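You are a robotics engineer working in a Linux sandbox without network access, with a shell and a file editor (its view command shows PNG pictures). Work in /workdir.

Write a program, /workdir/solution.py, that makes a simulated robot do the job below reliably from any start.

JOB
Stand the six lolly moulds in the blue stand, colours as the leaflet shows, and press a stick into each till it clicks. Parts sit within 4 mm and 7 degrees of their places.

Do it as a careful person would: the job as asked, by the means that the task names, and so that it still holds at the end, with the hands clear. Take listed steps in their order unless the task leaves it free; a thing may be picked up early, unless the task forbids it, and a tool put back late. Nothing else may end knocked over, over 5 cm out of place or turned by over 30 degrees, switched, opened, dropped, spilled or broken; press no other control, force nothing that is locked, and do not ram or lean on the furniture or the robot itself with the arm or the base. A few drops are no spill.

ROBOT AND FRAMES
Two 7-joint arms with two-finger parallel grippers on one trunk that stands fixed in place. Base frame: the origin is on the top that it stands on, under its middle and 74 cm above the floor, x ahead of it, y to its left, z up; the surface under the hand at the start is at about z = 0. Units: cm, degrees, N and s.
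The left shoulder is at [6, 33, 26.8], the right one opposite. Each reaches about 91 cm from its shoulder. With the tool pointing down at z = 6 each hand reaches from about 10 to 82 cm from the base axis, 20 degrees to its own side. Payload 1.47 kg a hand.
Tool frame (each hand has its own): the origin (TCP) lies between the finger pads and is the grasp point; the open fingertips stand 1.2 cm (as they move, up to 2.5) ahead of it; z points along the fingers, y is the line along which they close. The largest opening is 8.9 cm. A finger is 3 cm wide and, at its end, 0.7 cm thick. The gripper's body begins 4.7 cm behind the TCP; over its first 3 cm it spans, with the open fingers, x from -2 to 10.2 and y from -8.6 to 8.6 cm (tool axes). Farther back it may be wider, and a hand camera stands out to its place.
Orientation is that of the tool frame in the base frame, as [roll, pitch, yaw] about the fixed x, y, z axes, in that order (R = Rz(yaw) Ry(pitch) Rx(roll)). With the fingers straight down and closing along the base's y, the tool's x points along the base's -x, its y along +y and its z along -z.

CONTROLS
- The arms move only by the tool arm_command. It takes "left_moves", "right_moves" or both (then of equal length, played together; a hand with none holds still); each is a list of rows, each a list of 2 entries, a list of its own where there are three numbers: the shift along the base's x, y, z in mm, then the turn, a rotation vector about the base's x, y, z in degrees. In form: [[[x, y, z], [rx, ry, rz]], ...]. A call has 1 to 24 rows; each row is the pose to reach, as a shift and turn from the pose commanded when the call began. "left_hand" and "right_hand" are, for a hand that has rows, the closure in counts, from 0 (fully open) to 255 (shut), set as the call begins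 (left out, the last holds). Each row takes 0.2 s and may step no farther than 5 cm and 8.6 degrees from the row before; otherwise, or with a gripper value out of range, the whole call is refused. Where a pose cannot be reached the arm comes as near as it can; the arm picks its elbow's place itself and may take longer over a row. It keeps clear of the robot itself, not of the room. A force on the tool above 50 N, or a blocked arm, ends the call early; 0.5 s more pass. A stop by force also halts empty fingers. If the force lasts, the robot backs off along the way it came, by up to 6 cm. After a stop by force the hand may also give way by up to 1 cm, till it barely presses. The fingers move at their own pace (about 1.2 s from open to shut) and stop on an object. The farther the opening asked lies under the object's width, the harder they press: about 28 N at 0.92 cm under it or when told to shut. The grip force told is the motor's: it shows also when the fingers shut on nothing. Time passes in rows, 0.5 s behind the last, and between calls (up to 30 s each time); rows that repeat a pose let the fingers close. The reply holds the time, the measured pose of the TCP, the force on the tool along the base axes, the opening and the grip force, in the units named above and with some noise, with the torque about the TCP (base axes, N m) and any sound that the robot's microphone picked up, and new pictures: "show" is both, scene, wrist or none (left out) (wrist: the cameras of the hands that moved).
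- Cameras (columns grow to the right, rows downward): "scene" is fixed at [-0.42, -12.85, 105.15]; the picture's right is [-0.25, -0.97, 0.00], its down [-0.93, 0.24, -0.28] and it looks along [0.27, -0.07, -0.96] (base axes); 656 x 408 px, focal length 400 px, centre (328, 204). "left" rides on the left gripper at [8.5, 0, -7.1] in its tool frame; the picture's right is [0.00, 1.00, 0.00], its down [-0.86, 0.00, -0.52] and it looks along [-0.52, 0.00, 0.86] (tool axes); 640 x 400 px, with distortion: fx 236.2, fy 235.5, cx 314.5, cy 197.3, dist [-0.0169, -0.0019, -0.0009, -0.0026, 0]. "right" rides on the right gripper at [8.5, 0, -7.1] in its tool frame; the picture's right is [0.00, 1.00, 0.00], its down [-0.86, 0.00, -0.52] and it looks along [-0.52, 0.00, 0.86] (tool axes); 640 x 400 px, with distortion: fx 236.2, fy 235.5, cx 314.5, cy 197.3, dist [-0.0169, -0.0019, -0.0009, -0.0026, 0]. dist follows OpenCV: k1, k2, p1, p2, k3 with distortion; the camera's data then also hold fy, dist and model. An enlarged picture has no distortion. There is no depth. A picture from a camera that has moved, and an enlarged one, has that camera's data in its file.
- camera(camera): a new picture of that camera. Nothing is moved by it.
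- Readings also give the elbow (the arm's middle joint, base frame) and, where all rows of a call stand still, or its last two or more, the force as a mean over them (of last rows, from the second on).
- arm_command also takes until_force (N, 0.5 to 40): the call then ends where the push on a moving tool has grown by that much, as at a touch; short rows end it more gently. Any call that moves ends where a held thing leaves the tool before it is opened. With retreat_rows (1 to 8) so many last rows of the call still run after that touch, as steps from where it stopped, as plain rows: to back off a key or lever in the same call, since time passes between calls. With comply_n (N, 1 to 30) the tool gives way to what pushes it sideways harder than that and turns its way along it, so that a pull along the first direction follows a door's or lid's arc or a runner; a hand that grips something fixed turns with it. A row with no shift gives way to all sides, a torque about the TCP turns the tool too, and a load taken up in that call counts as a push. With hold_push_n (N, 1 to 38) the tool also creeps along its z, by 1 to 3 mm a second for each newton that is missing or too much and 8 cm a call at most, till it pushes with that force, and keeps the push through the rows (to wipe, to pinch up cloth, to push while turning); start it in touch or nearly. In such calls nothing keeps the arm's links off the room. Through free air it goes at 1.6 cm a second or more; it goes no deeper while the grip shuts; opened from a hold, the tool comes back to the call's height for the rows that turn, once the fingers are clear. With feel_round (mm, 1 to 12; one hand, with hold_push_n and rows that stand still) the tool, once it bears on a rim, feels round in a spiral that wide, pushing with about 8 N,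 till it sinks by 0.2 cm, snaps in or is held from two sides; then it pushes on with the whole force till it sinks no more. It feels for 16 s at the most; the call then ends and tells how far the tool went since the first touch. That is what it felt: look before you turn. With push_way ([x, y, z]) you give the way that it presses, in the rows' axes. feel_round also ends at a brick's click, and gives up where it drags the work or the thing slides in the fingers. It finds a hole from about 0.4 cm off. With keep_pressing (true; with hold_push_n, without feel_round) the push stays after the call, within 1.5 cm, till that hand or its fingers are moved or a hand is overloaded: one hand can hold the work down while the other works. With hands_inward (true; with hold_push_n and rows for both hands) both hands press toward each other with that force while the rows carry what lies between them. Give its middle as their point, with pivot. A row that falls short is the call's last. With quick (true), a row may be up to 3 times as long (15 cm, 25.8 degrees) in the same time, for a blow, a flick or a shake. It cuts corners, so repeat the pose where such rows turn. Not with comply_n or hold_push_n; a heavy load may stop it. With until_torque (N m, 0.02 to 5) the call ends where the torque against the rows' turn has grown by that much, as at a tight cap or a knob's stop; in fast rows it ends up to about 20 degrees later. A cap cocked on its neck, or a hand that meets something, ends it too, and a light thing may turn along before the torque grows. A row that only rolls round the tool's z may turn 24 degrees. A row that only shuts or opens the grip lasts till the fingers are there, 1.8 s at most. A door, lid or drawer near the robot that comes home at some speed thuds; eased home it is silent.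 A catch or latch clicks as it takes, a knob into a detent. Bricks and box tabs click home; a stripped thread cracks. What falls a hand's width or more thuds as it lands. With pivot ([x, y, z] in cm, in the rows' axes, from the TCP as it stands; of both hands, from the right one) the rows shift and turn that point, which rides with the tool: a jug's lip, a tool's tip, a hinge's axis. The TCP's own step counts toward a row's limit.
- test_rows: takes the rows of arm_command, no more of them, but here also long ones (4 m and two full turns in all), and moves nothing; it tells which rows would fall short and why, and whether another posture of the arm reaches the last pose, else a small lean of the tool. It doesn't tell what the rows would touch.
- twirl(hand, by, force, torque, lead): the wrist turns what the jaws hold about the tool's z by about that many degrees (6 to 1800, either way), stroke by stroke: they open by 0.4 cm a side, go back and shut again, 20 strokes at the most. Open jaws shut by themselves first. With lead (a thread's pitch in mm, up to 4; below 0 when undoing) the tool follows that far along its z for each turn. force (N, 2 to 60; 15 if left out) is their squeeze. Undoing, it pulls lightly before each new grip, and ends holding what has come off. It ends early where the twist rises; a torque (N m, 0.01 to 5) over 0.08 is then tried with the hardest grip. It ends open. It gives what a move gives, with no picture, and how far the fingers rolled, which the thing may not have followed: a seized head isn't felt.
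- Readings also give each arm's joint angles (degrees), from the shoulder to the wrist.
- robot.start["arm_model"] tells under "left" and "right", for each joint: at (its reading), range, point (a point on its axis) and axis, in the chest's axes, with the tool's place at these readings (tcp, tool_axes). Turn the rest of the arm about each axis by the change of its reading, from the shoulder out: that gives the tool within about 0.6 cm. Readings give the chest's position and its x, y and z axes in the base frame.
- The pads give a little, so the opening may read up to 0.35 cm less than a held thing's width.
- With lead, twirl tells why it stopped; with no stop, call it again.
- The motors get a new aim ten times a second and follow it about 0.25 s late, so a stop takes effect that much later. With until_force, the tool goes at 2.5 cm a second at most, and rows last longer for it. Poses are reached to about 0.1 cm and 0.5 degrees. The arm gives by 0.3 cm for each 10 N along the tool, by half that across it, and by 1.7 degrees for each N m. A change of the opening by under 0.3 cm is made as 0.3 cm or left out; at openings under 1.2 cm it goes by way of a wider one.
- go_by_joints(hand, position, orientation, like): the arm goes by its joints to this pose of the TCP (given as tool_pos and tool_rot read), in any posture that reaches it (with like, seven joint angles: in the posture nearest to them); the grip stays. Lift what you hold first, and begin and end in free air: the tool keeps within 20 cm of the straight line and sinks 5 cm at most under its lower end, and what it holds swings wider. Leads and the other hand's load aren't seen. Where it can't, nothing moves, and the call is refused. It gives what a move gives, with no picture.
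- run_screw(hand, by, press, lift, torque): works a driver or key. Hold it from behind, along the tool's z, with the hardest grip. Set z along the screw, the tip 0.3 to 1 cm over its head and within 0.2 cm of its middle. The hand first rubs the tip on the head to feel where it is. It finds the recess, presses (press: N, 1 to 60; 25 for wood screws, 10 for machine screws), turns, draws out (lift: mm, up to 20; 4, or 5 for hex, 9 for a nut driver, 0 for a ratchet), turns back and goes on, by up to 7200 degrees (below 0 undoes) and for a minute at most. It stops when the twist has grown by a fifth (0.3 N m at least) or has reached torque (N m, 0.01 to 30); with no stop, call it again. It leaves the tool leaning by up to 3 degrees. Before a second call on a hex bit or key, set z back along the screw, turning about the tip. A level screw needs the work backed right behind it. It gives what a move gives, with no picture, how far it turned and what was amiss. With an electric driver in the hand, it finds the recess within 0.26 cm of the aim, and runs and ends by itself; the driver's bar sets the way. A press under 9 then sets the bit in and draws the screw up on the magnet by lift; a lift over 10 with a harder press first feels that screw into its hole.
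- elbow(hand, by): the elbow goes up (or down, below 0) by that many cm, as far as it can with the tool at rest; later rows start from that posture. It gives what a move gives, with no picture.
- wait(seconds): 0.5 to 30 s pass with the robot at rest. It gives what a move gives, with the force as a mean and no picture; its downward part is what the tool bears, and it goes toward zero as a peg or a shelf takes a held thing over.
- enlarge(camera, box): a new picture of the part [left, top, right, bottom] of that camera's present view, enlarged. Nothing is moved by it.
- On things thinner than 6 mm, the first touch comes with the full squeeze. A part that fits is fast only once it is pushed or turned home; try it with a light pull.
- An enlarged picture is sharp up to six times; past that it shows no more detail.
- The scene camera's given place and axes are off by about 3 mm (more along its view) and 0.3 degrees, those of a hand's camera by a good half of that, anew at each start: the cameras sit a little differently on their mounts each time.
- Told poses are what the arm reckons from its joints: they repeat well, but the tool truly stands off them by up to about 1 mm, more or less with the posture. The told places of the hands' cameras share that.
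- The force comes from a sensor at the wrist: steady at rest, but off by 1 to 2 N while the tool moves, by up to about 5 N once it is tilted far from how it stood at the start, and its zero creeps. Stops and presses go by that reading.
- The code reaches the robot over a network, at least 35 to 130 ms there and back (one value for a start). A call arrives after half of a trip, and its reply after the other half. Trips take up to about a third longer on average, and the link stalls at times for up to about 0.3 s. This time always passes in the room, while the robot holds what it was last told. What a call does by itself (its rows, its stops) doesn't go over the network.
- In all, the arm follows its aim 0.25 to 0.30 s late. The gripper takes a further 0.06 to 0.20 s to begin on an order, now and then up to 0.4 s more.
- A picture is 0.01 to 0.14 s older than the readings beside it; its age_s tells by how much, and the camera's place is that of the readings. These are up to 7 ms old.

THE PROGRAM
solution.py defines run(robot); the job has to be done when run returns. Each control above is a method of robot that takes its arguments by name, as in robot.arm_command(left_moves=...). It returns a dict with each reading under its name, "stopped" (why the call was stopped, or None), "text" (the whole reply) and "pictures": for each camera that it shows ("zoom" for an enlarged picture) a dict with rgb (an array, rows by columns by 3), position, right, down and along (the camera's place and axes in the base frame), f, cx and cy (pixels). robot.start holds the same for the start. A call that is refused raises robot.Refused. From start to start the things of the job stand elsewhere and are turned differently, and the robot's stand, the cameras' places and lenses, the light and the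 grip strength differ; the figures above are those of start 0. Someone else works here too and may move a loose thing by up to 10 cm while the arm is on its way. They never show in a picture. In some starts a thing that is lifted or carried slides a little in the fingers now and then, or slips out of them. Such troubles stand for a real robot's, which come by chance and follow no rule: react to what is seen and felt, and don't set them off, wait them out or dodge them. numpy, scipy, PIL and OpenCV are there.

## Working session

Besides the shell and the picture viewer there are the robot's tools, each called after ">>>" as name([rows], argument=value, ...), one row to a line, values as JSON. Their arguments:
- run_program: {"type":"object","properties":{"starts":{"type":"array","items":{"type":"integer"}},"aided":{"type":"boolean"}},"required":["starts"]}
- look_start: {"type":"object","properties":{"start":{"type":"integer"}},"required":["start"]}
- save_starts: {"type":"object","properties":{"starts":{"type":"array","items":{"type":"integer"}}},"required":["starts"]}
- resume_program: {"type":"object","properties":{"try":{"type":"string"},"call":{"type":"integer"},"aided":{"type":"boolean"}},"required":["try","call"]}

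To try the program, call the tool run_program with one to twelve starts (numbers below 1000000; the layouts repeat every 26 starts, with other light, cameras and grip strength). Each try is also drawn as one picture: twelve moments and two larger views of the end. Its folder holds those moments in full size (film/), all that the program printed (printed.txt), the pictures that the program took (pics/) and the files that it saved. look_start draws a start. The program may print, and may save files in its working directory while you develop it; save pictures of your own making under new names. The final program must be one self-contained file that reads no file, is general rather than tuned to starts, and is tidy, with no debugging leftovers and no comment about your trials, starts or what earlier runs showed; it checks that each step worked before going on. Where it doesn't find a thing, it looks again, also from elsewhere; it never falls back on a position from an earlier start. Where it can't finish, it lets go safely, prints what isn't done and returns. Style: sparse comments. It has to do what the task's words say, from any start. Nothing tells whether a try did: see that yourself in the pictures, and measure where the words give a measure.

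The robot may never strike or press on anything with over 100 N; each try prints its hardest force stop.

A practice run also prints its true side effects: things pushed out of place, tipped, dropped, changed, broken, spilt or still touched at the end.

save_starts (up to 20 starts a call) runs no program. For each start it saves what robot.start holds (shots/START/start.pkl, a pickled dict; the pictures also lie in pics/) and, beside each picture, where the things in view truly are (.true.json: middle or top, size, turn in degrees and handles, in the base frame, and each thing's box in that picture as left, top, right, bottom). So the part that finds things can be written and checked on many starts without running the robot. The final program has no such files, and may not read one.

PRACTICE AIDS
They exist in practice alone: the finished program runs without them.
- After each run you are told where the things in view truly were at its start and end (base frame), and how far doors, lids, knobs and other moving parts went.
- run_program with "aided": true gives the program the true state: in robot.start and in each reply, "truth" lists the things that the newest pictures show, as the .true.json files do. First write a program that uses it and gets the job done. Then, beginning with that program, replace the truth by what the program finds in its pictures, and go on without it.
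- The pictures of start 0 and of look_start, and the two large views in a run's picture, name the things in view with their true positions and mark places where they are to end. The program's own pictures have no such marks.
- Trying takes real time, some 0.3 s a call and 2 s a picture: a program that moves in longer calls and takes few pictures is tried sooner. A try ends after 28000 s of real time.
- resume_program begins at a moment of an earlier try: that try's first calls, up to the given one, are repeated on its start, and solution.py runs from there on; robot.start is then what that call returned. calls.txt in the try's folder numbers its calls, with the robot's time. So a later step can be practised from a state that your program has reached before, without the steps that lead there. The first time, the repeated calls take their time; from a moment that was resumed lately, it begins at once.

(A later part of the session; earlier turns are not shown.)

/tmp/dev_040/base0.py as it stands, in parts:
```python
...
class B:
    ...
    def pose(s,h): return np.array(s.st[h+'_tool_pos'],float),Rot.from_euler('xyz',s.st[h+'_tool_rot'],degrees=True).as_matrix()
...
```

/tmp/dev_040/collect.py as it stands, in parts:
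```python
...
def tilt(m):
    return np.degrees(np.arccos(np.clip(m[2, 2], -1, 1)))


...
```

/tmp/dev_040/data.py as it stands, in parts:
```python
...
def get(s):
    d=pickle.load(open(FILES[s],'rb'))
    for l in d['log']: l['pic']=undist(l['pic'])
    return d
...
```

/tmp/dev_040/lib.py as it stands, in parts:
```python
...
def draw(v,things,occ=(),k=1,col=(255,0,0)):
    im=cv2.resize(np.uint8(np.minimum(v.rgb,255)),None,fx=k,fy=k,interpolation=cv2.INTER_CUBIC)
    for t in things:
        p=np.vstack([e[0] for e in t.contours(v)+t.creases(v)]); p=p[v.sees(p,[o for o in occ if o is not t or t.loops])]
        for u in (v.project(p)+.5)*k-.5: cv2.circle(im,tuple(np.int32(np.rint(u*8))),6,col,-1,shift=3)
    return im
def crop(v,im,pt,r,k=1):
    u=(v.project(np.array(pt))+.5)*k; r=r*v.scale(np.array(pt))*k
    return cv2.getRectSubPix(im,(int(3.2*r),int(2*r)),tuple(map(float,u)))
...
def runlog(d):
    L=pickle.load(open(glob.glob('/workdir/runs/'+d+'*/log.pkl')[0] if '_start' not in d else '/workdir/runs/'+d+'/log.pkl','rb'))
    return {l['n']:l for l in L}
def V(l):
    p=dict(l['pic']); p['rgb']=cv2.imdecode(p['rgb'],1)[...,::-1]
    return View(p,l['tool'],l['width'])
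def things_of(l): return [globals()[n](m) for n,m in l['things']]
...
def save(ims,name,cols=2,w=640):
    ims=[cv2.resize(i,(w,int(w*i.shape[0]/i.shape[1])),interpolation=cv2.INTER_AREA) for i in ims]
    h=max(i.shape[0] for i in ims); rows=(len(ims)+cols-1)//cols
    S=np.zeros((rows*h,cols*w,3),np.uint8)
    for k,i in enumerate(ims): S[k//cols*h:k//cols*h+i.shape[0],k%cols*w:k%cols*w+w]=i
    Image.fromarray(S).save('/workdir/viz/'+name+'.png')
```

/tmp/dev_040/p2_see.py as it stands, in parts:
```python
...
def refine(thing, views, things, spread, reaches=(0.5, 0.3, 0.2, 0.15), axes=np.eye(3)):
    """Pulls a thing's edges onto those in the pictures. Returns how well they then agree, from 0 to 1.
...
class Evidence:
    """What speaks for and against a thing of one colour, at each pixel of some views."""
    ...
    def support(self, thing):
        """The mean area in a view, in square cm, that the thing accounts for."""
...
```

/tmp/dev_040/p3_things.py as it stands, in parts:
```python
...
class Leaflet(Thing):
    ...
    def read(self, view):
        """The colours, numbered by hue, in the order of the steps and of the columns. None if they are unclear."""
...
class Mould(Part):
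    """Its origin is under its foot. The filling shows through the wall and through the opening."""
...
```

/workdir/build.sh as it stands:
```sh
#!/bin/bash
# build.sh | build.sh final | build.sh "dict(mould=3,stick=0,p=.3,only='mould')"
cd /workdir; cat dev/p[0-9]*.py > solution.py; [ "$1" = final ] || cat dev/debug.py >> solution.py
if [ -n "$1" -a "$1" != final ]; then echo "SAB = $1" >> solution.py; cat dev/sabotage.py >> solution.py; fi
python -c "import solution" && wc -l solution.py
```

View /tmp/m403.png

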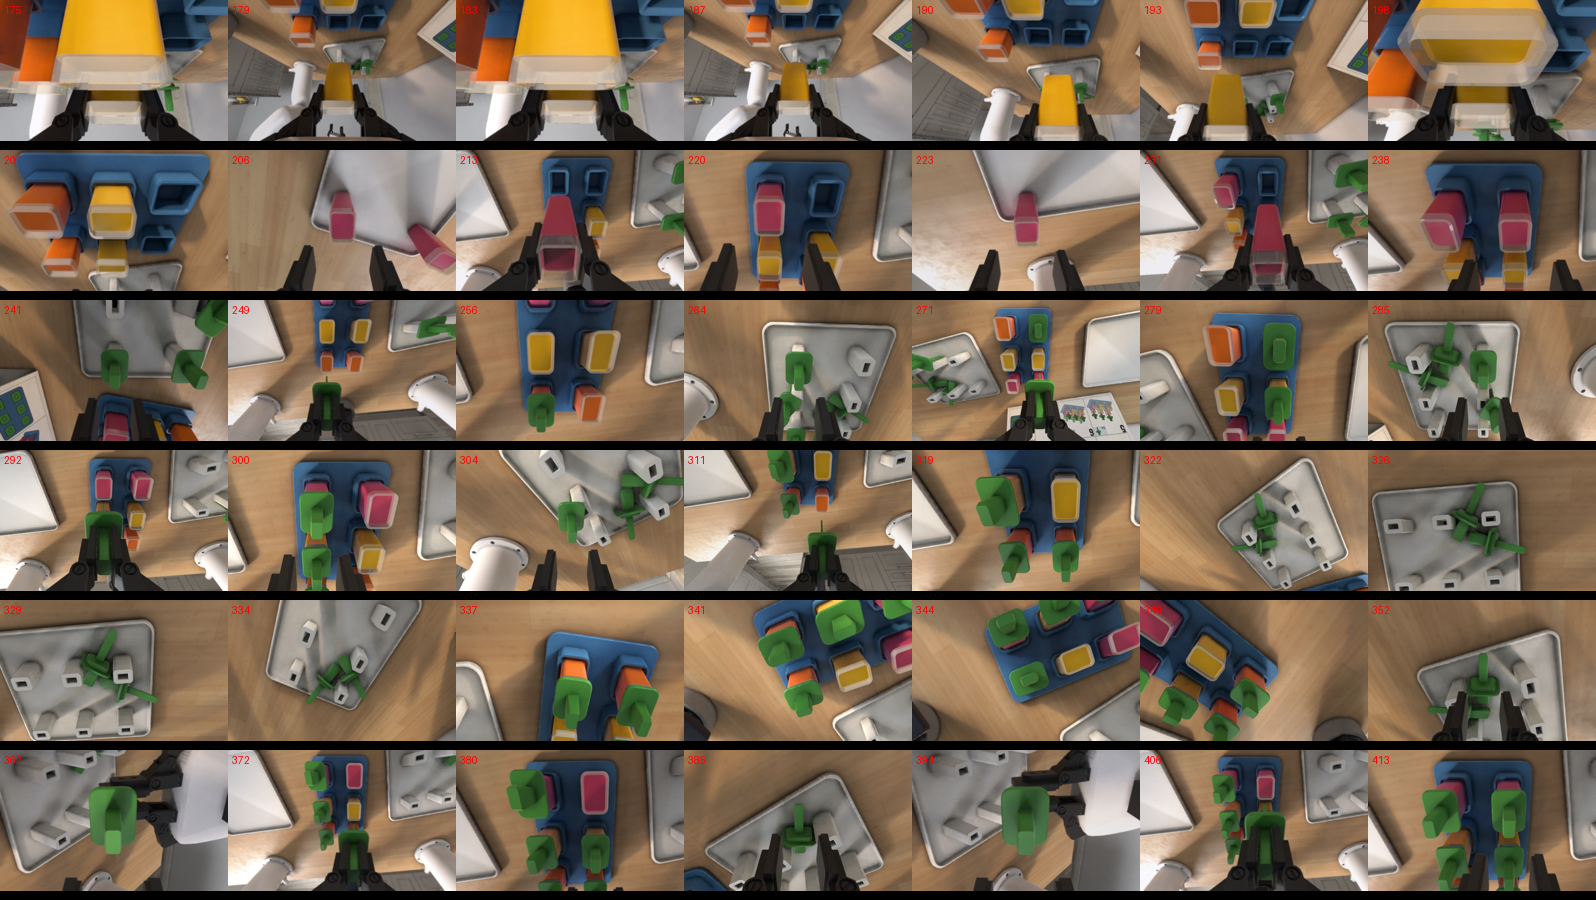

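```bash
cd /workdir && ./build.sh
```

```text
1920 solution.py
```

>>> run_program(starts=[403], aided=true)

```text
start 403: the program ran to its end; ended at 776 s after 405 calls; force stops 0; side effects: none; picture: runs/043_start403/film.png
truly, at the start (base frame, cm): lolly stand middle [30.9, -1.5, 1.8], turned -9.0 degrees; carrot lolly mould middle [40.8, 28.5, 4.5], turned -90.0 degrees; mango lolly mould middle [40.8, 21.0, 4.5], turned -90.0 degrees; berry lolly mould middle [42.6, 35.3, 4.5], turned 110.0 degrees; carrot lolly mould middle [30.2, 29.9, 4.5], turned 163.0 degrees; mango lolly mould middle [20.4, 28.2, 4.0], turned -103.0 degrees; berry lolly mould middle [27.7, 35.8, 4.5], turned 172.0 degrees; lolly stick middle [38.7, -19.5, 6.0], turned -86.0 degrees; lolly stick middle [40.8, -30.9, 2.6], turned -118.0 degrees; lolly stick middle [35.7, -35.6, 2.6], turned 167.0 degrees; lolly stick middle [28.8, -20.2, 6.0], turned -86.0 degrees; lolly stick middle [27.5, -27.3, 6.0], turned -118.0 degrees; lolly stick middle [29.8, -35.2, 6.0], turned -86.0 degrees; white stick tray middle [34.3, -27.4, 3.1], turned -86.0 degrees; smoothie lollies leaflet middle [61.8, 6.9, 13.3], turned -88.0 degrees; white mould tray middle [35.8, 28.5, 0.7], turned -90.0 degrees
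truly, at the end (base frame, cm): lolly stand middle [30.8, -1.5, 1.8], turned -9.0 degrees; carrot lolly mould middle [24.3, 3.1, 4.8], turned -9.0 degrees; mango lolly mould middle [31.4, 2.1, 4.8], turned -8.0 degrees; berry lolly mould middle [38.5, 1.0, 4.8], turned 171.0 degrees; carrot lolly mould middle [23.2, -4.0, 4.8], turned 171.0 degrees; mango lolly mould middle [30.2, -5.1, 4.8], turned -9.0 degrees; berry lolly mould middle [37.4, -6.2, 4.8], turned 171.0 degrees; lolly stick middle [24.3, 3.1, 7.9], turned -9.0 degrees; lolly stick middle [37.4, -6.2, 7.9], turned 171.0 degrees; lolly stick middle [30.2, -5.1, 7.9], turned 171.0 degrees; lolly stick middle [31.4, 2.1, 7.9], turned -8.0 degrees; lolly stick middle [23.2, -4.0, 7.9], turned 170.0 degrees; lolly stick middle [38.5, 1.0, 7.9], turned -9.0 degrees; white mould tray middle [35.8, 28.5, 0.7], turned -90.0 degrees
Setback: the mould does not go in.
cpu 67 pics 74
```

```bash
cd /workdir && cp /tmp/final_041.py solution.py && grep -n -B45 -A30 "does not go in" runs/043_start403/log.txt | cut -c1-200
```

```text
30-#91 stand True (30.85 -1.51 -0.04 y-9 t0.1) St0.45
31-#91 seat mould 0 [ 0.08 -0.03 -0.  ] err [-0.01 -0.01 -0.03] t0.4 Mo0.37
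32-#91 ======== done mould 0 True clock 159.1
33-#95 follow mould True (30.21 29.90 0.55 y163 t0.2) err [ 0.02 -0.01  0.05] t0.2 sup 15.9 left 0.0 Mo0.00 Mo0.36 Mo0.35 Mo0.36 Mo0.00
34-#98 closed left top 3.1 open 4.1 cost 0.40 room 0.78 w 3.04 (30.23 29.86 7.80 y-18 t179.7) j [31, -33, -30, 171, -25, 41, 7]
35-#102 held left top d [-0.16  0.01  0.28] [0.  0.5 0.1] err [-0.11  0.   -0.17] t0.5 1 Mo0.42
36-#102 stand True (30.85 -1.60 -0.03 y-9 t0.1) St0.45
37-#102 aim 3 (23.35 -4.06 8.24 y-9 t179.5) 
38-   #105 left uf 4 row 14 :  [] [23.34, -4.08, 8.11] [-0.3, 0.0, 0.3] w 3.04
39-#108 stand True (30.84 -1.59 0.01 y-9 t0.1) St0.47
40-#108 seat mould 3 [ 0.07 -0.02 -0.  ] err [-0.04 -0.06  0.01] t0.3 Mo0.35
41-#108 ======== done mould 3 True clock 189.5
42-#111 follow mould True (40.79 21.14 0.35 y-89 t0.0) err [-0.01  0.14 -0.15] t0.0 sup 9.8 left 0.0 Mo0.42
43-#114 closed left top 3.1 open 4.9 cost 0.00 room 1.00 w 3.04 (40.81 21.19 7.54 y-89 t180.0) j [39, -3, -20, 149, -2, 33, -68]
44-#118 held left top d [ 0.28 -0.04 -0.12] [-0.3  0.9  0.2] err [ 0.13 -0.05 -0.08] t1.0 1 Mo0.42
45-#118 stand True (30.88 -1.55 -0.01 y-9 t0.1) St0.46
46-#118 aim 1 (31.16 2.01 7.89 y-9 t179.0) 
47-   #121 left uf 4 row 14 :  [] [31.17, 2.01, 7.89] [0.5, -0.2, 0.7] w 3.04
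48-#124 stand True (30.78 -1.50 0.01 y-9 t0.1) St0.45
49-#124 seat mould 1 [-0.   -0.01  0.01] err [0.02 0.03 0.03] t0.2 Mo0.40
50-#124 ======== done mould 1 True clock 219.7
51-#127 follow mould True (20.29 28.21 -0.16 y-104 t1.1) err [-0.18  0.   -0.16] t1.1 sup 22.2 left 0.0 Mo0.32 Mo0.36
52-#130 closed left top 4.4 open 5.4 cost 1.58 room 1.00 w 4.32 (20.60 28.02 6.99 y-14 t158.8) j [28, -30, -12, 171, -5, 59, 8]
53-#134 held left top d [-0.73 -0.02  1.19] [ 0.3 17.6 -0.1] err [ 0.02  0.26 -0.94] t16.3 31 Mo0.08 Mo0.04 Mo0.10 Mo0.10 Mo0.06 Mo0.05
54-#134 stand True (30.78 -1.36 -0.02 y-9 t0.1) St0.47
55-#138 held left top d [-0.86 -0.02  1.29] [ 0.2 18.9  0. ] err [-0.06 -0.73 -0.8 ] t-16.5 31 Mo0.09 Mo0.13 Mo0.17 Mo0.13 Mo0.09 Mo0.04
56-#138 stand True (30.88 -1.63 -0.04 y-9 t0.1) St0.50
57-#138 aim 4 (30.64 -3.29 8.28 y81 t139.2) 
58-   #140 left uf 5 row 19 :  [] [30.68, -3.3, 9.77] [0.1, 0.4, 0.4] w 4.32
59-#141 held left top d [-0.85 -0.04  1.24] [ 0.1 18.5  0.2] err [-0.14 -0.68 -0.73] t-19.8 1 Mo0.62
60-#145 held left top d [-0.85  0.02  1.24] [ 0.3 18.5  0. ] err [-0.09 -0.64 -0.77] t-19.7 31 Mo0.08 Mo0.08 Mo0.21 Mo0.16 Mo0.06 Mo0.05
61-#145 stand True (30.89 -1.65 -0.04 y-9 t0.1) St0.46
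62-#145 aim 4 (30.62 -3.35 8.26 y81 t139.7) 
63-   #147 left uf 5 row 19 :  [] [30.56, -3.37, 9.81] [0.1, 0.3, 0.3] w 4.32
64-#148 held left top d [-0.77 -0.01  1.14] [ 0.1 17.6  0.2] err [-0.1  -0.59 -0.76] t-17.9 1 Mo0.54
65-#152 held left top d [-0.87 -0.02  1.3 ] [ 0.1 18.6  0.2] err [-0.08 -0.7  -0.79] t-16.8 31 Mo0.09 Mo0.15 Mo0.22 Mo0.16 Mo0.07 Mo0.02
66-#152 stand True (30.87 -1.66 -0.05 y-9 t0.1) St0.46
67-#152 aim 4 (30.64 -3.31 8.28 y82 t139.5) 
68-   #154 left uf 5 row 19 :  [] [30.7, -3.14, 9.68] [0.0, 0.5, -0.3] w 4.32
69-#155 held left top d [-0.8  -0.02  1.2 ] [ 0.1 17.8  0.3] err [-0.1  -0.68 -0.73] t-18.5 1 Mo0.61
70-#159 held left top d [-0.83 -0.02  1.25] [ 0.1 18.5  0.3] err [-0.05 -0.64 -0.81] t-18.4 31 Mo0.08 Mo0.12 Mo0.19 Mo0.16 Mo0.06 Mo0.05
71-#159 stand True (30.87 -1.66 -0.06 y-9 t0.1) St0.46
72-#159 aim 4 (30.62 -3.37 8.26 y82 t139.6) 
73-   #161 left uf 5 row 19 :  [] [30.67, -3.58, 9.87] [-0.1, 0.4, 0.3] w 4.32
74-#162 held left top d [-0.79 -0.02  1.18] [ 0.  18.   0.3] err [-0.12 -0.69 -0.73] t-18.7 1 Mo0.57
75:Setback: the mould does not go in.
76-   #169 left uf 3 row 19 :  [] [14.0, 14.97, 6.88] [0.1, 0.0, 0.1] w 4.32
77-#171 PUT (13.97 9.17 13.70 y-89 t139.9)
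78-#180 found mould [15.62 54.52 23.32 47.78] 
79-     (27.74 35.77 0.32 y-9 t0.1) s15.8 q0.35 -19.47778 
80-     (42.69 35.26 0.31 y109 t0.1) s13.5 q0.41 -21.338911
81-#189 found mould [ 2.  26.   4.8 28.8] 
82-     (27.74 35.77 0.32 y-9 t0.1) s15.8 q0.35 -19.47778 
83-     (42.69 35.26 0.31 y109 t0.1) s13.5 q0.41 -21.338911 
84-     (14.01 16.11 1.34 y1 t88.3) s31.6 q0.47 79.848045
85-#192 follow mould True (13.99 16.15 1.11 y0 t84.5) err [0.01 0.17 0.1 ] t-3.5 sup 17.3 left 0.0 Mo0.37
86-#195 closed left body 4.365384615384616 open 6.1 cost 0.58 room 1.00 w 4.28 (14.03 10.45 3.43 y-90 t170.5) j [67, -13, 5, 167, -3, 34, -14]
87-#205 held left body d [0.46 0.03 0.09] [-0.5 -3.4  0.4] err [-0.17  0.05 -0.01] t0.1 31 Mo0.17 Mo0.10 Mo0.06 Mo0.05 Mo0.16 Mo0.17
88-#208 closed right body 2.7884615384615383 open 4.5 cost 0.79 room 1.00 w 2.71 (40.18 11.62 13.61 y-6 t132.6) j [2, 18, 47, 127, 75, 19, -15]
89-#219 held right body d [ 0.19 -0.02  0.04] [ 0.6 -0.3  0.4] err [-0.01  0.03 -0.09] t-0.6 31 Mo0.10 Mo0.09 Mo0.09 Mo0.10 Mo0.06 Mo0.14
90-#222 closed left top 3.1 open 4.9 cost 0.73 room 1.00 w 3.04 (39.14 17.29 13.04 y90 t131.7) j [30, -8, -28, 151, 60, 53, 46]
91-#231 held left top d [-0.18 -0.03  0.11] [-0.3 -0.3  0.1] err [-0.01 -0.06 -0.05] t-0.6 1 Mo0.51
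92-#231 stand True (30.83 -1.52 -0.01 y-9 t0.1) St0.46
93-#231 aim 4 (29.95 -5.08 8.06 y-9 t157.7) 
94-   #234 left uf 4 row 15 :  [] [30.02, -5.07, 7.98] [0.0, 0.0, 0.4] w 3.04
95-#237 stand True (30.81 -1.56 0.04 y-9 t0.1) St0.45
96-#237 seat mould 4 [ 0.05  0.02 -0.02] err [ 0.02 -0.01  0.02] t0.2 Mo0.40
97-#237 ======== done mould 4 True clock 440.2
98-#240 follow mould True (42.56 35.40 0.33 y110 t0.1) err [-0.05  0.1  -0.17] t0.1 sup 15.7 left 0.0 Mo0.39
99-#243 closed left top 3.1 open 4.9 cost 0.00 room 1.00 w 3.0 (42.53 35.40 7.52 y-70 t179.8) j [25, -3, -29, 149, -3, 33, -70]
100-#247 held left top d [ 0.08  0.01 -0.05] [-0.2  0.9  0.2] err [ 0.04 -0.07 -0.14] t0.5 1 Mo0.41
101-#247 stand True (30.80 -1.55 0.01 y-9 t0.1) St0.46
102-#247 aim 2 (38.38 0.95 7.97 y-8 t179.1) 
103-   #250 left uf 4 row 16 :  [] [38.41, 0.89, 7.85] [-0.2, -0.1, 0.5] w 3.0
104-#253 stand True (30.78 -1.53 0.02 y-9 t0.1) St0.46
105-#253 seat mould 2 [ 0.05 -0.03  0.  ] err [-0.01 -0.02  0.03] t0.3 Mo0.35
```

```bash
cd /workdir && cat dev/lib.py; cat dev/redo.py | head -60; cat dev/p2_see.py
```

```text
import glob,sys,os
sys.path.insert(0,'/workdir/dev')
for _f in sorted(glob.glob('/workdir/dev/p[0-9]*.py')):
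    exec(compile(open(_f).read(),_f,'exec'))
from data import *
from sheet import sheet
from PIL import Image
import time
def views(d,*tags):
    if 'mount' not in d:
        raw={h:[View(l['pic'],l['tool'],l['width']) for l in d['log'] if l['tag']=='far' and l['hand']==h] for h in ('left','right')}
        d['mount']={h:(colour_cast([View(l['pic'],l['tool'],l['width']) for l in d['log'] if l['tag']=='fingers' and l['hand']==h]),mount_error(v)) for h,v in raw.items()}
    return [View(l['pic'],l['tool'],l['width'],*d['mount'][l['hand']]) for l in d['log'] if l['tag'] in tags]
def draw(v,things,occ=(),k=1,col=(255,0,0)):
    im=cv2.resize(np.uint8(np.minimum(v.rgb,255)),None,fx=k,fy=k,interpolation=cv2.INTER_CUBIC)
    for t in things:
        p=np.vstack([e[0] for e in t.contours(v)+t.creases(v)]); p=p[v.sees(p,[o for o in occ if o is not t or t.loops])]
        for u in (v.project(p)+.5)*k-.5: cv2.circle(im,tuple(np.int32(np.rint(u*8))),6,col,-1,shift=3)
    return im
def crop(v,im,pt,r,k=1):
    u=(v.project(np.array(pt))+.5)*k; r=r*v.scale(np.array(pt))*k
    return cv2.getRectSubPix(im,(int(3.2*r),int(2*r)),tuple(map(float,u)))
def xyyaw(m): return np.round([*m[:3,3],heading(m[:3,0]),tilt(m)],2)
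np.set_printoptions(precision=2,suppress=True,linewidth=160)
import pickle
def runlog(d):
    L=pickle.load(open(glob.glob('/workdir/runs/'+d+'*/log.pkl')[0] if '_start' not in d else '/workdir/runs/'+d+'/log.pkl','rb'))
    return {l['n']:l for l in L}
def V(l):
    p=dict(l['pic']); p['rgb']=cv2.imdecode(p['rgb'],1)[...,::-1]
    return View(p,l['tool'],l['width'])
def things_of(l): return [globals()[n](m) for n,m in l['things']]
def held_of(l): return [globals()[p](t@ih) for t,w,p,ih in l['arms'] if p]
def grey(m): return np.uint8(np.repeat(np.clip(m,0,1)[...,None]*255,3,2))
def save(ims,name,cols=2,w=640):
    ims=[cv2.resize(i,(w,int(w*i.shape[0]/i.shape[1])),interpolation=cv2.INTER_AREA) for i in ims]
    h=max(i.shape[0] for i in ims); rows=(len(ims)+cols-1)//cols
    S=np.zeros((rows*h,cols*w,3),np.uint8)
    for k,i in enumerate(ims): S[k//cols*h:k//cols*h+i.shape[0],k%cols*w:k%cols*w+w]=i
    Image.fromarray(S).save('/workdir/viz/'+name+'.png')
exec(open('/workdir/dev/lib.py').read())
def scene_of(l):
    sc=Scene()
    for t in things_of(l):
        if isinstance(t,Leaflet): sc.leaflet=t; sc.fixed+=[t,Wall(t.pose)]
        elif isinstance(t,Stand): sc.stand=t
        elif isinstance(t,StickTray): sc.trays[Stick]=t
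        elif isinstance(t,Tray): sc.trays[Mould]=t
    for t in things_of(l):
        if isinstance(t,Part):
            k=[k for k in range(6) if gap(sc.seat(type(t),k),t.pose)<1e-3]
            (sc.done[type(t)].add(k[0]) if k else sc.loose[type(t)].append(t))
    return sc
def redo(d,ns,kind,area=None):
    L=runlog(d); vs=[V(L[n]) for n in ns]; sc=scene_of(L[ns[-1]]); sc.hues=np.array([-20,55,80]); t0=time.time()
    T=[t for t in L[ns[-1]]['truth'] or [] if t['name'].endswith('lolly '+kind.name)]
    sc.find_parts(kind,vs,area or around(np.array([t['centre'] for t in T]),10)); print(d,ns,'%.0fs'%(time.time()-t0))
    for p in sc.loose[kind]:
        t=T and min(T,key=lambda t:norm(p.middle-t['centre']))
        print('  ',xyyaw(p.pose),'s%.1f q%.2f'%(getattr(p,'support',0),getattr(p,'agreement',0)),*(('err',p.middle-t['centre'],'%.0f'%(tilt(p.pose)-t['tilt'])) if t else ()))
    return sc,vs


# ---------------------------------------------------------------- seeing

def ramp(value, low, high):
    return np.clip((value - low) / (high - low), 0, 1)


def sample(image, uv):
    line = np.float32(uv).reshape(-1, 2)
    sheet = np.resize(line, (len(line) // 256 + 1, 256, 2))
    values = cv2.remap(image, sheet, None, cv2.INTER_LINEAR, borderMode=cv2.BORDER_REPLICATE)
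    return values.reshape(-1, *image.shape[2:])[:len(line)].reshape(*uv.shape[:-1], *image.shape[2:])


class View:
    """A picture from a hand's camera, with maps of its colours."""

    def __init__(self, picture, tool, width, gains=1.0, offset=(0, 0, 0)):
        self.source, self.tool = (picture, tool, width), tool
        self.rgb = np.float32(picture["rgb"] / gains)
        self.size = np.array(self.rgb.shape[1::-1])
        self.focal = picture["f"]
        self.centre = np.array([picture["cx"], picture["cy"]]) - 0.5
        self.eye = picture["position"] + tool[:3, :3] @ offset
        self.axes = np.column_stack([picture[k] for k in ("right", "down", "along")])
        self.fingers = Hand(tool, width, parts=7)
        log = np.log(cv2.GaussianBlur(self.rgb, (0, 0), 0.7) + 8)
        self.chroma = log[..., :2] - log[..., 1:]
        red, yellow = self.chroma[..., 0], self.chroma[..., 1]
        # Where bright light burns the red channel out, a strong yellow is redder than it looks.
        self.burnt = ramp(np.float32(picture["rgb"][..., 0]), 235, 250)
        red += self.burnt * ramp(yellow, 0.3, 0.7) * np.maximum(0.2 - red, 0)
        self.maps = {
            "green": ramp(np.minimum(-red, yellow), 0.06, 0.22),
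            "blue": ramp(np.minimum(-red, -yellow), 0.04, 0.16),
            "cool": ramp(-red, 0.1, 0.25),
            "vivid": norm(self.chroma, axis=2) * np.where(red > 0, 3, 0).astype(np.float32),
            "dark": ramp(log[..., 0], 4.7, 4.0),
            "fruit": ramp(np.maximum(red - 0.36, np.minimum(red, yellow / 2 - 0.28)), 0, 0.12),
            "pale": ramp(np.abs(red) + np.abs(yellow), 0.6, 0.1) * ramp(log[..., 1], 3.8, 4.4)}

    def moved(self, m):
        view = copy.copy(self)
        view.eye, view.axes = apply(m, self.eye), m[:3, :3] @ self.axes
        return view

    def project(self, points):
        local = (points - self.eye) @ self.axes
        return self.focal * local[..., :2] / np.maximum(local[..., 2:], 1e-3) + self.centre

    def scale(self, points):
        """Pixels per cm at these points."""
        return self.focal / np.maximum((points - self.eye) @ self.axes[:, 2], 1.0)

    def at(self, image, points):
        return sample(image, self.project(points))

    def sees(self, points, things=(), slack=0.4):
        uv = self.project(points)
        seen = ((uv > 1) & (uv < self.size - 2)).all(-1) & ((points - self.eye) @ self.axes[:, 2] > 1)
        seen[seen] = ~self.fingers.hides(self.eye, points[seen], 0.0)
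        for thing in things:
            seen[seen] = ~thing.hides(self.eye, points[seen], slack)
        return seen

    def paint(self, things):
        canvas = np.zeros(self.size[::-1], np.uint8)
        for points in (solid for thing in things for solid in thing.solids()):
            if ((points - self.eye) @ self.axes[:, 2]).min() > 0.5:
                cv2.fillConvexPoly(canvas, cv2.convexHull(np.int32(8 * self.project(points) + 4)), 1, shift=3)
        return canvas


def match(views, colour, templates, area, pitch, yaws, things=(), count=1, apart=3.0, enough=2):
    """Slides weighted point templates over the area. Returns the best (score, template's index, pose)."""
    reach = int(max(norm(p[:, :2], axis=1).max() for p, _ in templates) / pitch) + 2
    xs, ys = (np.arange(a - reach * pitch, b + reach * pitch, pitch) for a, b in np.reshape(area, (2, 2)))
    nx, ny = len(xs) - 2 * reach, len(ys) - 2 * reach
    layers = {}
    for level in {round(z / pitch) for p, _ in templates for z in p[:, 2]}:
        points = np.stack(np.meshgrid(xs, ys, level * pitch, indexing="ij"), -1).reshape(-1, 3)
        seen = np.array([v.sees(points, things) for v in views])
        value = np.array([v.at(v.maps[colour], points) for v in views])
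        mean = (value * seen).sum(0) / np.maximum(seen.sum(0), enough)
        layers[level] = np.float32(mean ** 2).reshape(len(xs), len(ys))
    found = []
    for index, (points, weights) in enumerate(templates):
        for yaw in yaws:
            score = np.zeros((nx, ny), np.float32)
            cells = np.rint(apply(turn("z", yaw), points) / pitch).astype(int) + (reach, reach, 0)
            for (i, j, level), weight in zip(cells, np.float32(weights)):
                score += weight * layers[level][i:i + nx, j:j + ny]
            for _ in range(count):
                i, j = np.unravel_index(score.argmax(), score.shape)
                found.append((float(score[i, j]), index, flat(xs[i + reach], ys[j + reach], yaw)))
                r = int(apart / pitch)
                score[max(i - r, 0):i + r + 1, max(j - r, 0):j + r + 1] = -9
    return sorted(found, key=lambda f: -f[0])


def distinct(things, count, apart, angle=180):
    """The first things of the list that differ from each other in place or in turn."""
    kept = []
    for thing in things:
        middle = thing.middle
        if not any(norm(middle - at) < apart and angle_between(nearer_flip(thing.pose, k.pose), k.pose) < angle
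                   for k, at in kept):
            kept.append((thing, middle))
            if len(kept) == count:
                break
    return [thing for thing, _ in kept]


def contrast(inside, outside):
    """A template that scores 1 where the colour fills the inside and is missing outside."""
    weights = np.r_[np.full(len(inside), 1 / len(inside)), np.full(len(outside), -1 / max(len(outside), 1))]
    return np.vstack([inside, np.reshape(outside, (-1, 3))]), weights


def edge_profiles(thing, view, things, steps):
    """Points on a thing's edges, their normals, and how clear an edge the picture shows along these."""
    contours = thing.contours(view)
    points, ways = map(np.concatenate, zip(*contours, *thing.creases(view)))
    seen = view.sees(points, [t for t in things if t is not thing or thing.loops])
    on_contour = seen[:sum(len(p) for p, _ in contours)].sum()
    points, ways = points[seen], ways[seen]
    normals = np.cross(ways, points - view.eye)
    normals /= np.maximum(norm(normals, axis=1, keepdims=True), 1e-9)
    pixel = np.maximum(1 / view.scale(points)[:, None], steps[1] - steps[0])

    def across(image, half):
        return [view.at(image, points[:, None] + normals[:, None] * (steps + d)[..., None]) for d in (-half, half)]

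    inner, outer = across(view.rgb, 0.8 * pixel)
    slope = norm(inner - outer, axis=-1)
    peaks = slope * np.pad(slope[:, 1:-1] >= np.maximum(slope[:, :-2], slope[:, 2:]), ((0, 0), (1, 1)))
    peaks /= norm(inner + outer, axis=-1) / 2 + 60
    if thing.outlined:
        inner, outer = across(view.maps[thing.outlined], 2 * pixel)
        peaks[:on_contour] *= np.clip(inner - outer, 0, 1)[:on_contour]
    return points, normals, peaks / (peaks + 0.1)


def refine(thing, views, things, spread, reaches=(0.5, 0.3, 0.2, 0.15), axes=np.eye(3)):
    """Pulls a thing's edges onto those in the pictures. Returns how well they then agree, from 0 to 1.

    The spread tells how far the pose may be off along and about the axes.
    """
    both = np.kron(np.eye(2), axes)
    prior = both @ np.diag(np.r_[spread[:3], np.radians(spread[3:])] ** -2.0) @ both.T
    dice = np.random.default_rng(0).normal(size=(500, 6)) * np.linspace(0, 1.3, 500)[:, None] ** 0.5
    moved, agreement = np.zeros(6), 0.0
    for reach in reaches:
        steps = np.linspace(-2, 2, 41) * reach
        points, normals, clear = map(np.concatenate, zip(*(edge_profiles(thing, v, things, steps) for v in views)))
        if len(points) < 12:
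            return 0.0
        centre, each = thing.pose[:3, 3], np.arange(len(points))
        rows = np.hstack([normals, np.cross(points - centre, normals)])
        tries = dice @ inv(np.linalg.cholesky(rows.T @ rows * 4 / len(points) / reach ** 2 + prior))
        blurred = ndimage.gaussian_filter1d(clear, 2.0, axis=1, mode="constant") * 5
        cells = np.clip(np.rint(tries @ rows.T * 10 / reach).astype(int) + 20, 0, 40)
        step = tries[np.argmax(blurred[each, cells].sum(1) - ((tries + moved) @ prior * (tries + moved)).sum(1))]
        for gate in reach * np.array([0.6, 0.5, 0.4, 0.4]):
            near = clear * np.exp(-0.5 * ((steps - (rows @ step)[:, None]) / gate) ** 2)
            offsets, weights = steps[near.argmax(1)], near.max(1) / 0.15 ** 2
            step = np.linalg.solve(rows.T * weights @ rows + prior, rows.T * weights @ offsets - prior @ moved)
        thing.pose = pose(at=centre) @ twist(step) @ pose(at=-centre) @ thing.pose
        moved += step
        agreement = near.max(1).mean()
    return agreement


class Evidence:
    """What speaks for and against a thing of one colour, at each pixel of some views."""

    def __init__(self, views, kind, cover):
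        self.views, self.values = views, []
        for view in views:
            value = (1 + kind.opacity) * view.maps[kind.colour] - kind.opacity
            hidden = view.paint([view.fingers, *cover]) > 0
            self.values.append(np.where(hidden, np.maximum(value, 0), value))

    def without(self, things):
        rest = copy.copy(self)
        rest.values = [np.where(cv2.dilate(view.paint(things), None) > 0, 0, value)
                       for view, value in zip(self.views, self.values)]
        return rest

    def support(self, thing):
        """The mean area in a view, in square cm, that the thing accounts for."""
        areas = []
        for view, value in zip(self.views, self.values):
            mask = view.paint([thing])
            if mask.any():
                areas.append(cv2.mean(value, mask)[0] * cv2.countNonZero(mask) / view.scale(thing.middle) ** 2)
        return sum(areas) / max(len(areas), min(len(self.views), 2))

    def left_over(self, region):
        """The largest area of the colour that any view shows in this region, thin fringes aside."""
        areas = []
        for view, value in zip(self.views, self.values):
            scale = view.scale(region.middle)
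            fringe = np.ones((int(0.4 * scale) + 1,) * 2, np.uint8)
            mask = cv2.morphologyEx(view.paint([region]) * (value > 0.5), cv2.MORPH_OPEN, fringe)
            areas.append(cv2.countNonZero(mask) / scale ** 2)
        return max(areas)


def explain(evidence, families, count, things):
    """Picks and refines up to so many guesses from these families, till they account for the colour in the views."""
    def best_beside(others, rival=None):
        rest, tried = evidence.without(others), [rival, *rival.twins()] if rival else []
        for family in families:
            free = (g for g in family if all(norm(g.middle - o.middle) > g.elbow_room for o in others))
            tried += [g for g in heapq.nlargest(5, free, key=rest.support) if rest.support(g) > g.least_support / 4]
        tried = [copy.copy(g) for g in tried]
        for guess in tried:
            guess.agreement = refine(guess, evidence.views, things + others, guess.spread, (0.6, 0.4, 0.25, 0.15))
            guess.support = rest.support(guess) * (guess.lowest > -0.7)
        best = max(tried, key=lambda g: g.support * (0.1 + g.agreement), default=None)
        return [best] if best and best.support > best.least_support else []

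    chosen = []
    while len(chosen) < count and (more := best_beside(chosen)):
        chosen += more
    for thing in list(chosen):
        chosen.remove(thing)
        chosen += best_beside(chosen, thing)
    return chosen


def hue(views, points):
    """The angle of the colour at these points: it grows from red through orange to yellow."""
    return heading(sum(view.sees(points) * (1.03 - view.at(view.burnt, points)) @ view.at(view.chroma, points)
                       for view in views))


def colour_cast(views):
    """The gains of a hand's camera, by how the hand's grey housing appears along the bottom of wide views."""
    grey = np.median([view.rgb[-6:, 260:380] for view in views], axis=(0, 1, 2))
    return np.clip(grey / grey[1], 0.82, 1.22)


def mount_error(views):
    """How far a hand's camera sits from its told place, by how its open fingers appear."""
    fingers = OpenFingers(np.eye(4))
    views = [view.moved(inv(view.tool)) for view in views]
    for view in views:
        view.fingers = Thing(np.eye(4))
    agreement = refine(fingers, views, [], (0.3, 0.3, 0.3, 0.01, 0.01, 0.01), (0.3, 0.2, 0.1, 0.07))
    return -fingers.pose[:3, 3] if agreement > 0.25 else np.zeros(3)
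```

```bash
cd /workdir && cat > /tmp/h1.py <<'E'
exec(open('/workdir/dev/lib.py').read())
L=runlog('043_start403'); ims=[]
for n in (134,138,141):
    l=L[n]; v=V(l); 
    ih=[a for a in L[134]['arms'] if a[2]][0][3]
    nom=Mould(l['tool']@ih)
    t=min([t for t in l['truth'] if t['name'].endswith('mould')],key=lambda t:norm(nom.middle-t['centre'])); print(n,nom.middle-t['centre'],tilt(nom.pose),t['tilt'])
    nxt=L[min(k for k in L if k>n)]; fit=Mould(l['tool']@[a for a in nxt['arms'] if a[2]][0][3])
    k=2
    for th,col in ((nom,(255,0,0)),(fit,(0,0,255))):
        im=draw(v,[th],k=k,col=col); ims.append(crop(v,im,nom.middle,5,k))
    c=Mould(nom.pose.copy()); q=refine(c,[v],things_of(l),(0.6,.12,.6,1.5,12,2),(0.6,.35,.2,.1,.07),l['tool'][:3,:3]); ev=Evidence([v],Mould,())
    print('  nominal refined q%.2f s%.1f'%(q,ev.support(c)),c.middle-t['centre'],tilt(c.pose))
    c=Mould(fit.pose.copy()); q=refine(c,[v],things_of(l),(0.6,.12,.6,1.5,12,2),(0.1,.07),l['tool'][:3,:3])
    print('  fitted q%.2f s%.1f'%(q,ev.support(c)),c.middle-t['centre'],tilt(c.pose))
save(ims,'h1',2,760)
E
python3 /tmp/h1.py
```

```text
134 [ 0.03  0.11 -0.15] 0.25506310595992293 1
  nominal refined q0.23 s24.7 [-0.04  0.07 -0.13] 2.775617140588575
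  fitted q0.27 s28.3 [ 0.03  0.26 -0.9 ] 18.57723705524099
138 [-0.03 -0.25 -0.1 ] 17.23184997845935 18
  nominal refined q0.29 s24.7 [ 0.04 -0.21 -0.11] 19.36259801891413
  fitted q0.28 s26.9 [-0.05 -0.72 -0.78] 0.9950621922827956
141 [-0.11 -0.21 -0.06] 18.531642558679785 20
  nominal refined q0.08 s7.0 [ 0.02  0.32 -0.13] 24.728909811843266
  fitted q0.62 s11.7 [-0.14 -0.63 -0.71] 0.8529529203885671
```

View /workdir/viz/h1.png

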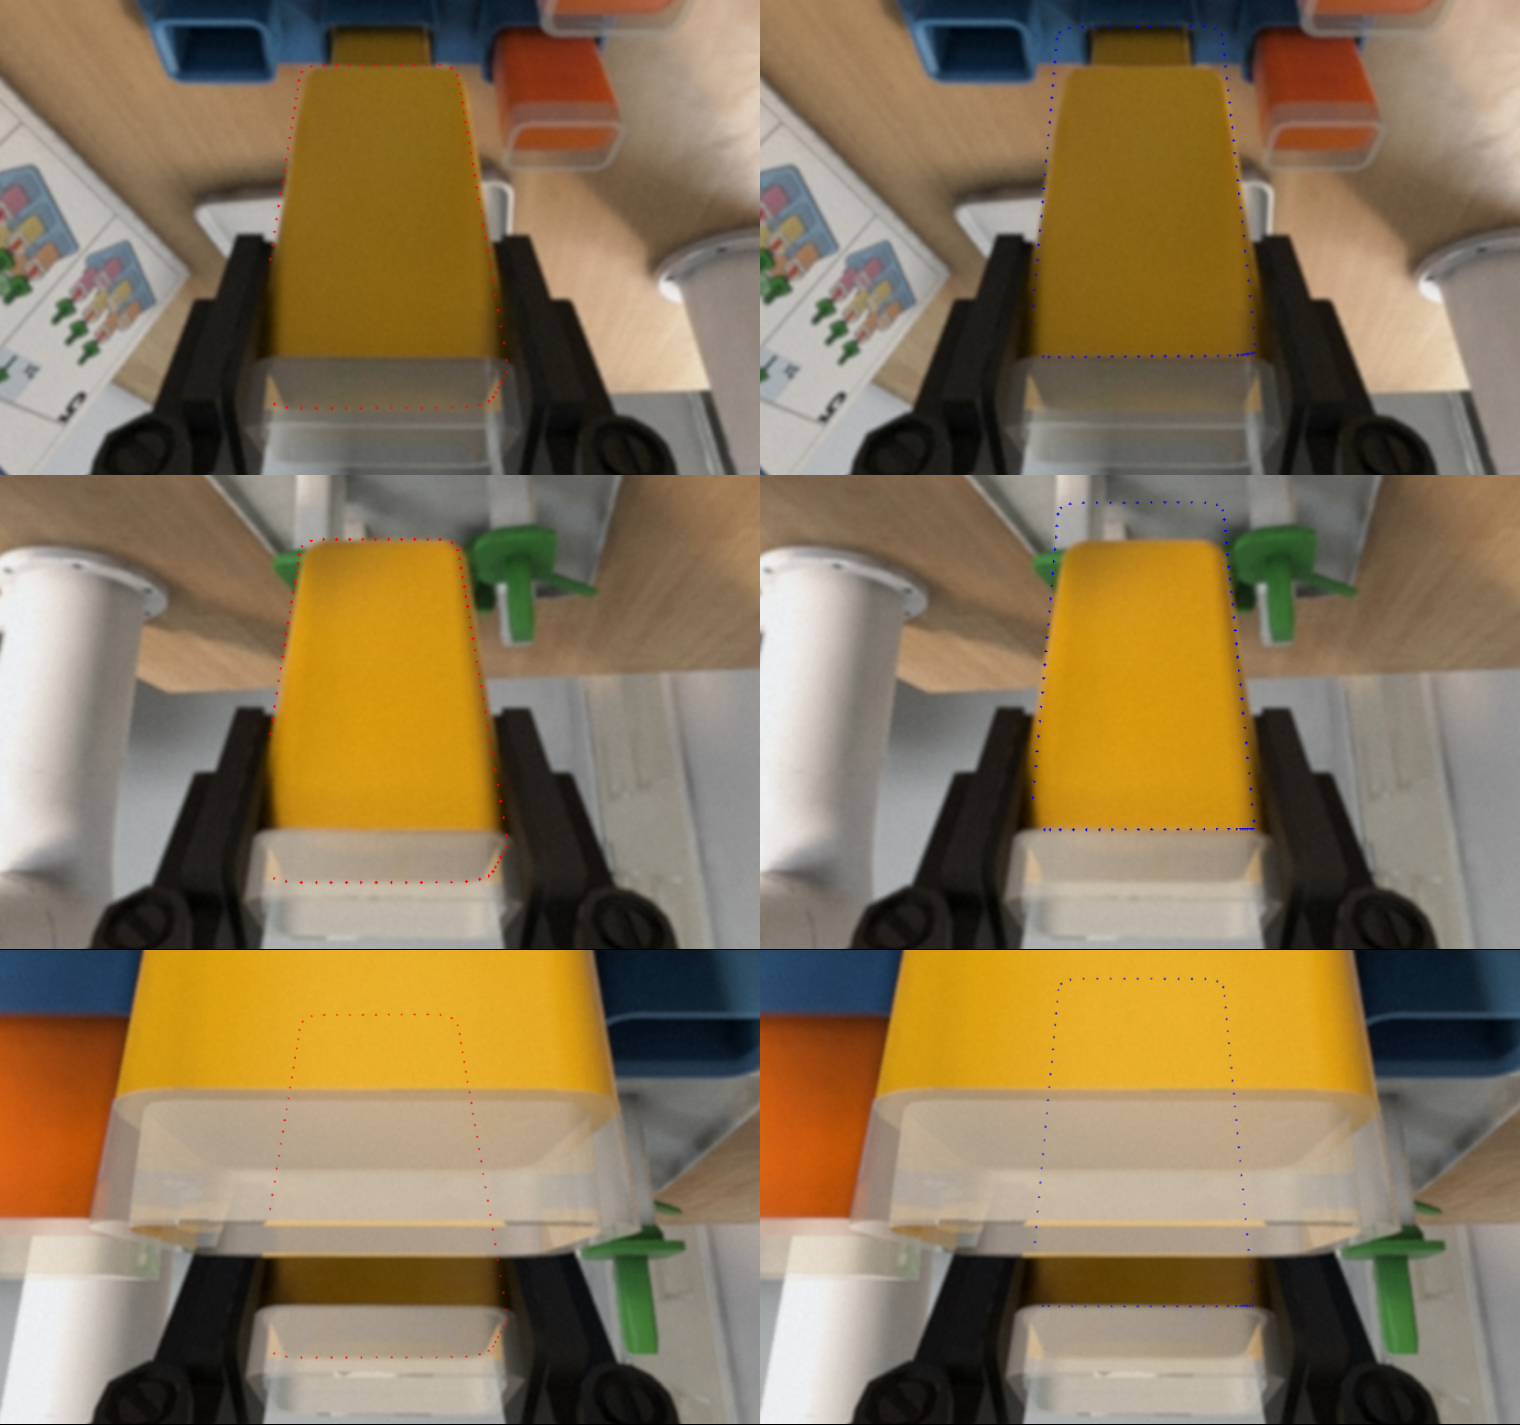

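```bash
cd /workdir && grep -n "def loft" -A8 dev/p1_core.py; grep -n "def outline" -A12 dev/p1_core.py; grep -n "def along_loop" -A12 dev/p1_core.py; cat > /tmp/mkheld.py <<'E'
exec(open('/workdir/dev/lib.py').read())
import re
out=[]
for d in sorted(glob.glob('/workdir/runs/0[234]*_start*')):
    if not os.path.exists(d+'/log.pkl') or not os.path.exists(d+'/log.txt') or int(d.split('/')[-1][:3])<24: continue
    name=d.split('/')[-1]; L=runlog(name)
    if not any(l['truth'] for l in L.values()): continue
    txt=open(d+'/log.txt').read(); c=0
    cal={m[0]:m[1] for m in re.findall(r'calibration (\w+) (.*)',txt)}
    for n,what,rest in re.findall(r'#(\d+) (held|seat mould|follow mould) (.*)',txt):
        l=L.get(int(n))
        if not l or not l['truth']: continue
        if what=='held' and not any(a[2]=='Mould' for a in l['arms']): continue
        l=dict(l,run=name,what=what,rest=rest); l['truth']=[t for t in l['truth'] if t['name'].endswith('mould')]
        out.append(l); c+=1
    print(name,c,end='; ')
pickle.dump(out,open('/tmp/held.pkl','wb'))
from collections import Counter
print(Counter(l['what'] for l in out))
E
python3 /tmp/mkheld.py
```

```text
120:def loft(*sections):
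121-    return np.vstack([outline(*s) for s in sections])
122-
123-
124-def corners(box):
125-    return np.array(list(itertools.product(*np.reshape(box, (3, 2)))), float)
126-
127-
128-def lattice(box, pitch):
110:def outline(length, width, radius, z, per_corner=4):
111-    """A rectangle with rounded corners at height z."""
112-    points = []
113-    for k, (sx, sy) in enumerate(((1, 1), (-1, 1), (-1, -1), (1, -1))):
114-        for a in np.radians(90 * k + np.linspace(0, 90, per_corner)):
115-            points.append((sx * (length / 2 - radius) + radius * np.cos(a),
116-                           sy * (width / 2 - radius) + radius * np.sin(a), z))
117-    return np.array(points)
118-
119-
120-def loft(*sections):
121-    return np.vstack([outline(*s) for s in sections])
122-
133:def along_loop(loop, pitch):
134-    """Evenly spaced points on a closed polygon, with their directions."""
135-    edges = np.roll(loop, -1, 0) - loop
136-    lengths = np.maximum(norm(edges, axis=1), 1e-9)
137-    ends = np.cumsum(lengths)
138-    count = max(int(ends[-1] / pitch), 4)
139-    s = (np.arange(count) + 0.5) * ends[-1] / count
140-    k = np.searchsorted(ends, s)
141-    ways = edges[k] / lengths[k, None]
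142-    return loop[k] + ways * (s - ends[k] + lengths[k])[:, None], ways
143-
144-
145-def cheapest(options, surcharge, priced=False):
024_start0 33; 024_start12 31; 024_start13 31; 024_start14 28; 024_start25 29; 024_start8 56; 026_start53 46; 026_start55 43; 026_start56 46; 026_start57 46; 026_start61 31; 026_start69 36; 038_start315 24; 039_start250 28; 039_start306 29; 039_start315 30; 039_start46 35; 040_start323 36; 040_start324 24; 040_start326 35; 040_start330 30; 040_start334 29; 040_start340 30; 040_start345 27; 040_start46 37; 043_start403 36; Counter({'seat mould': 365, 'follow mould': 280, 'held': 241})
```

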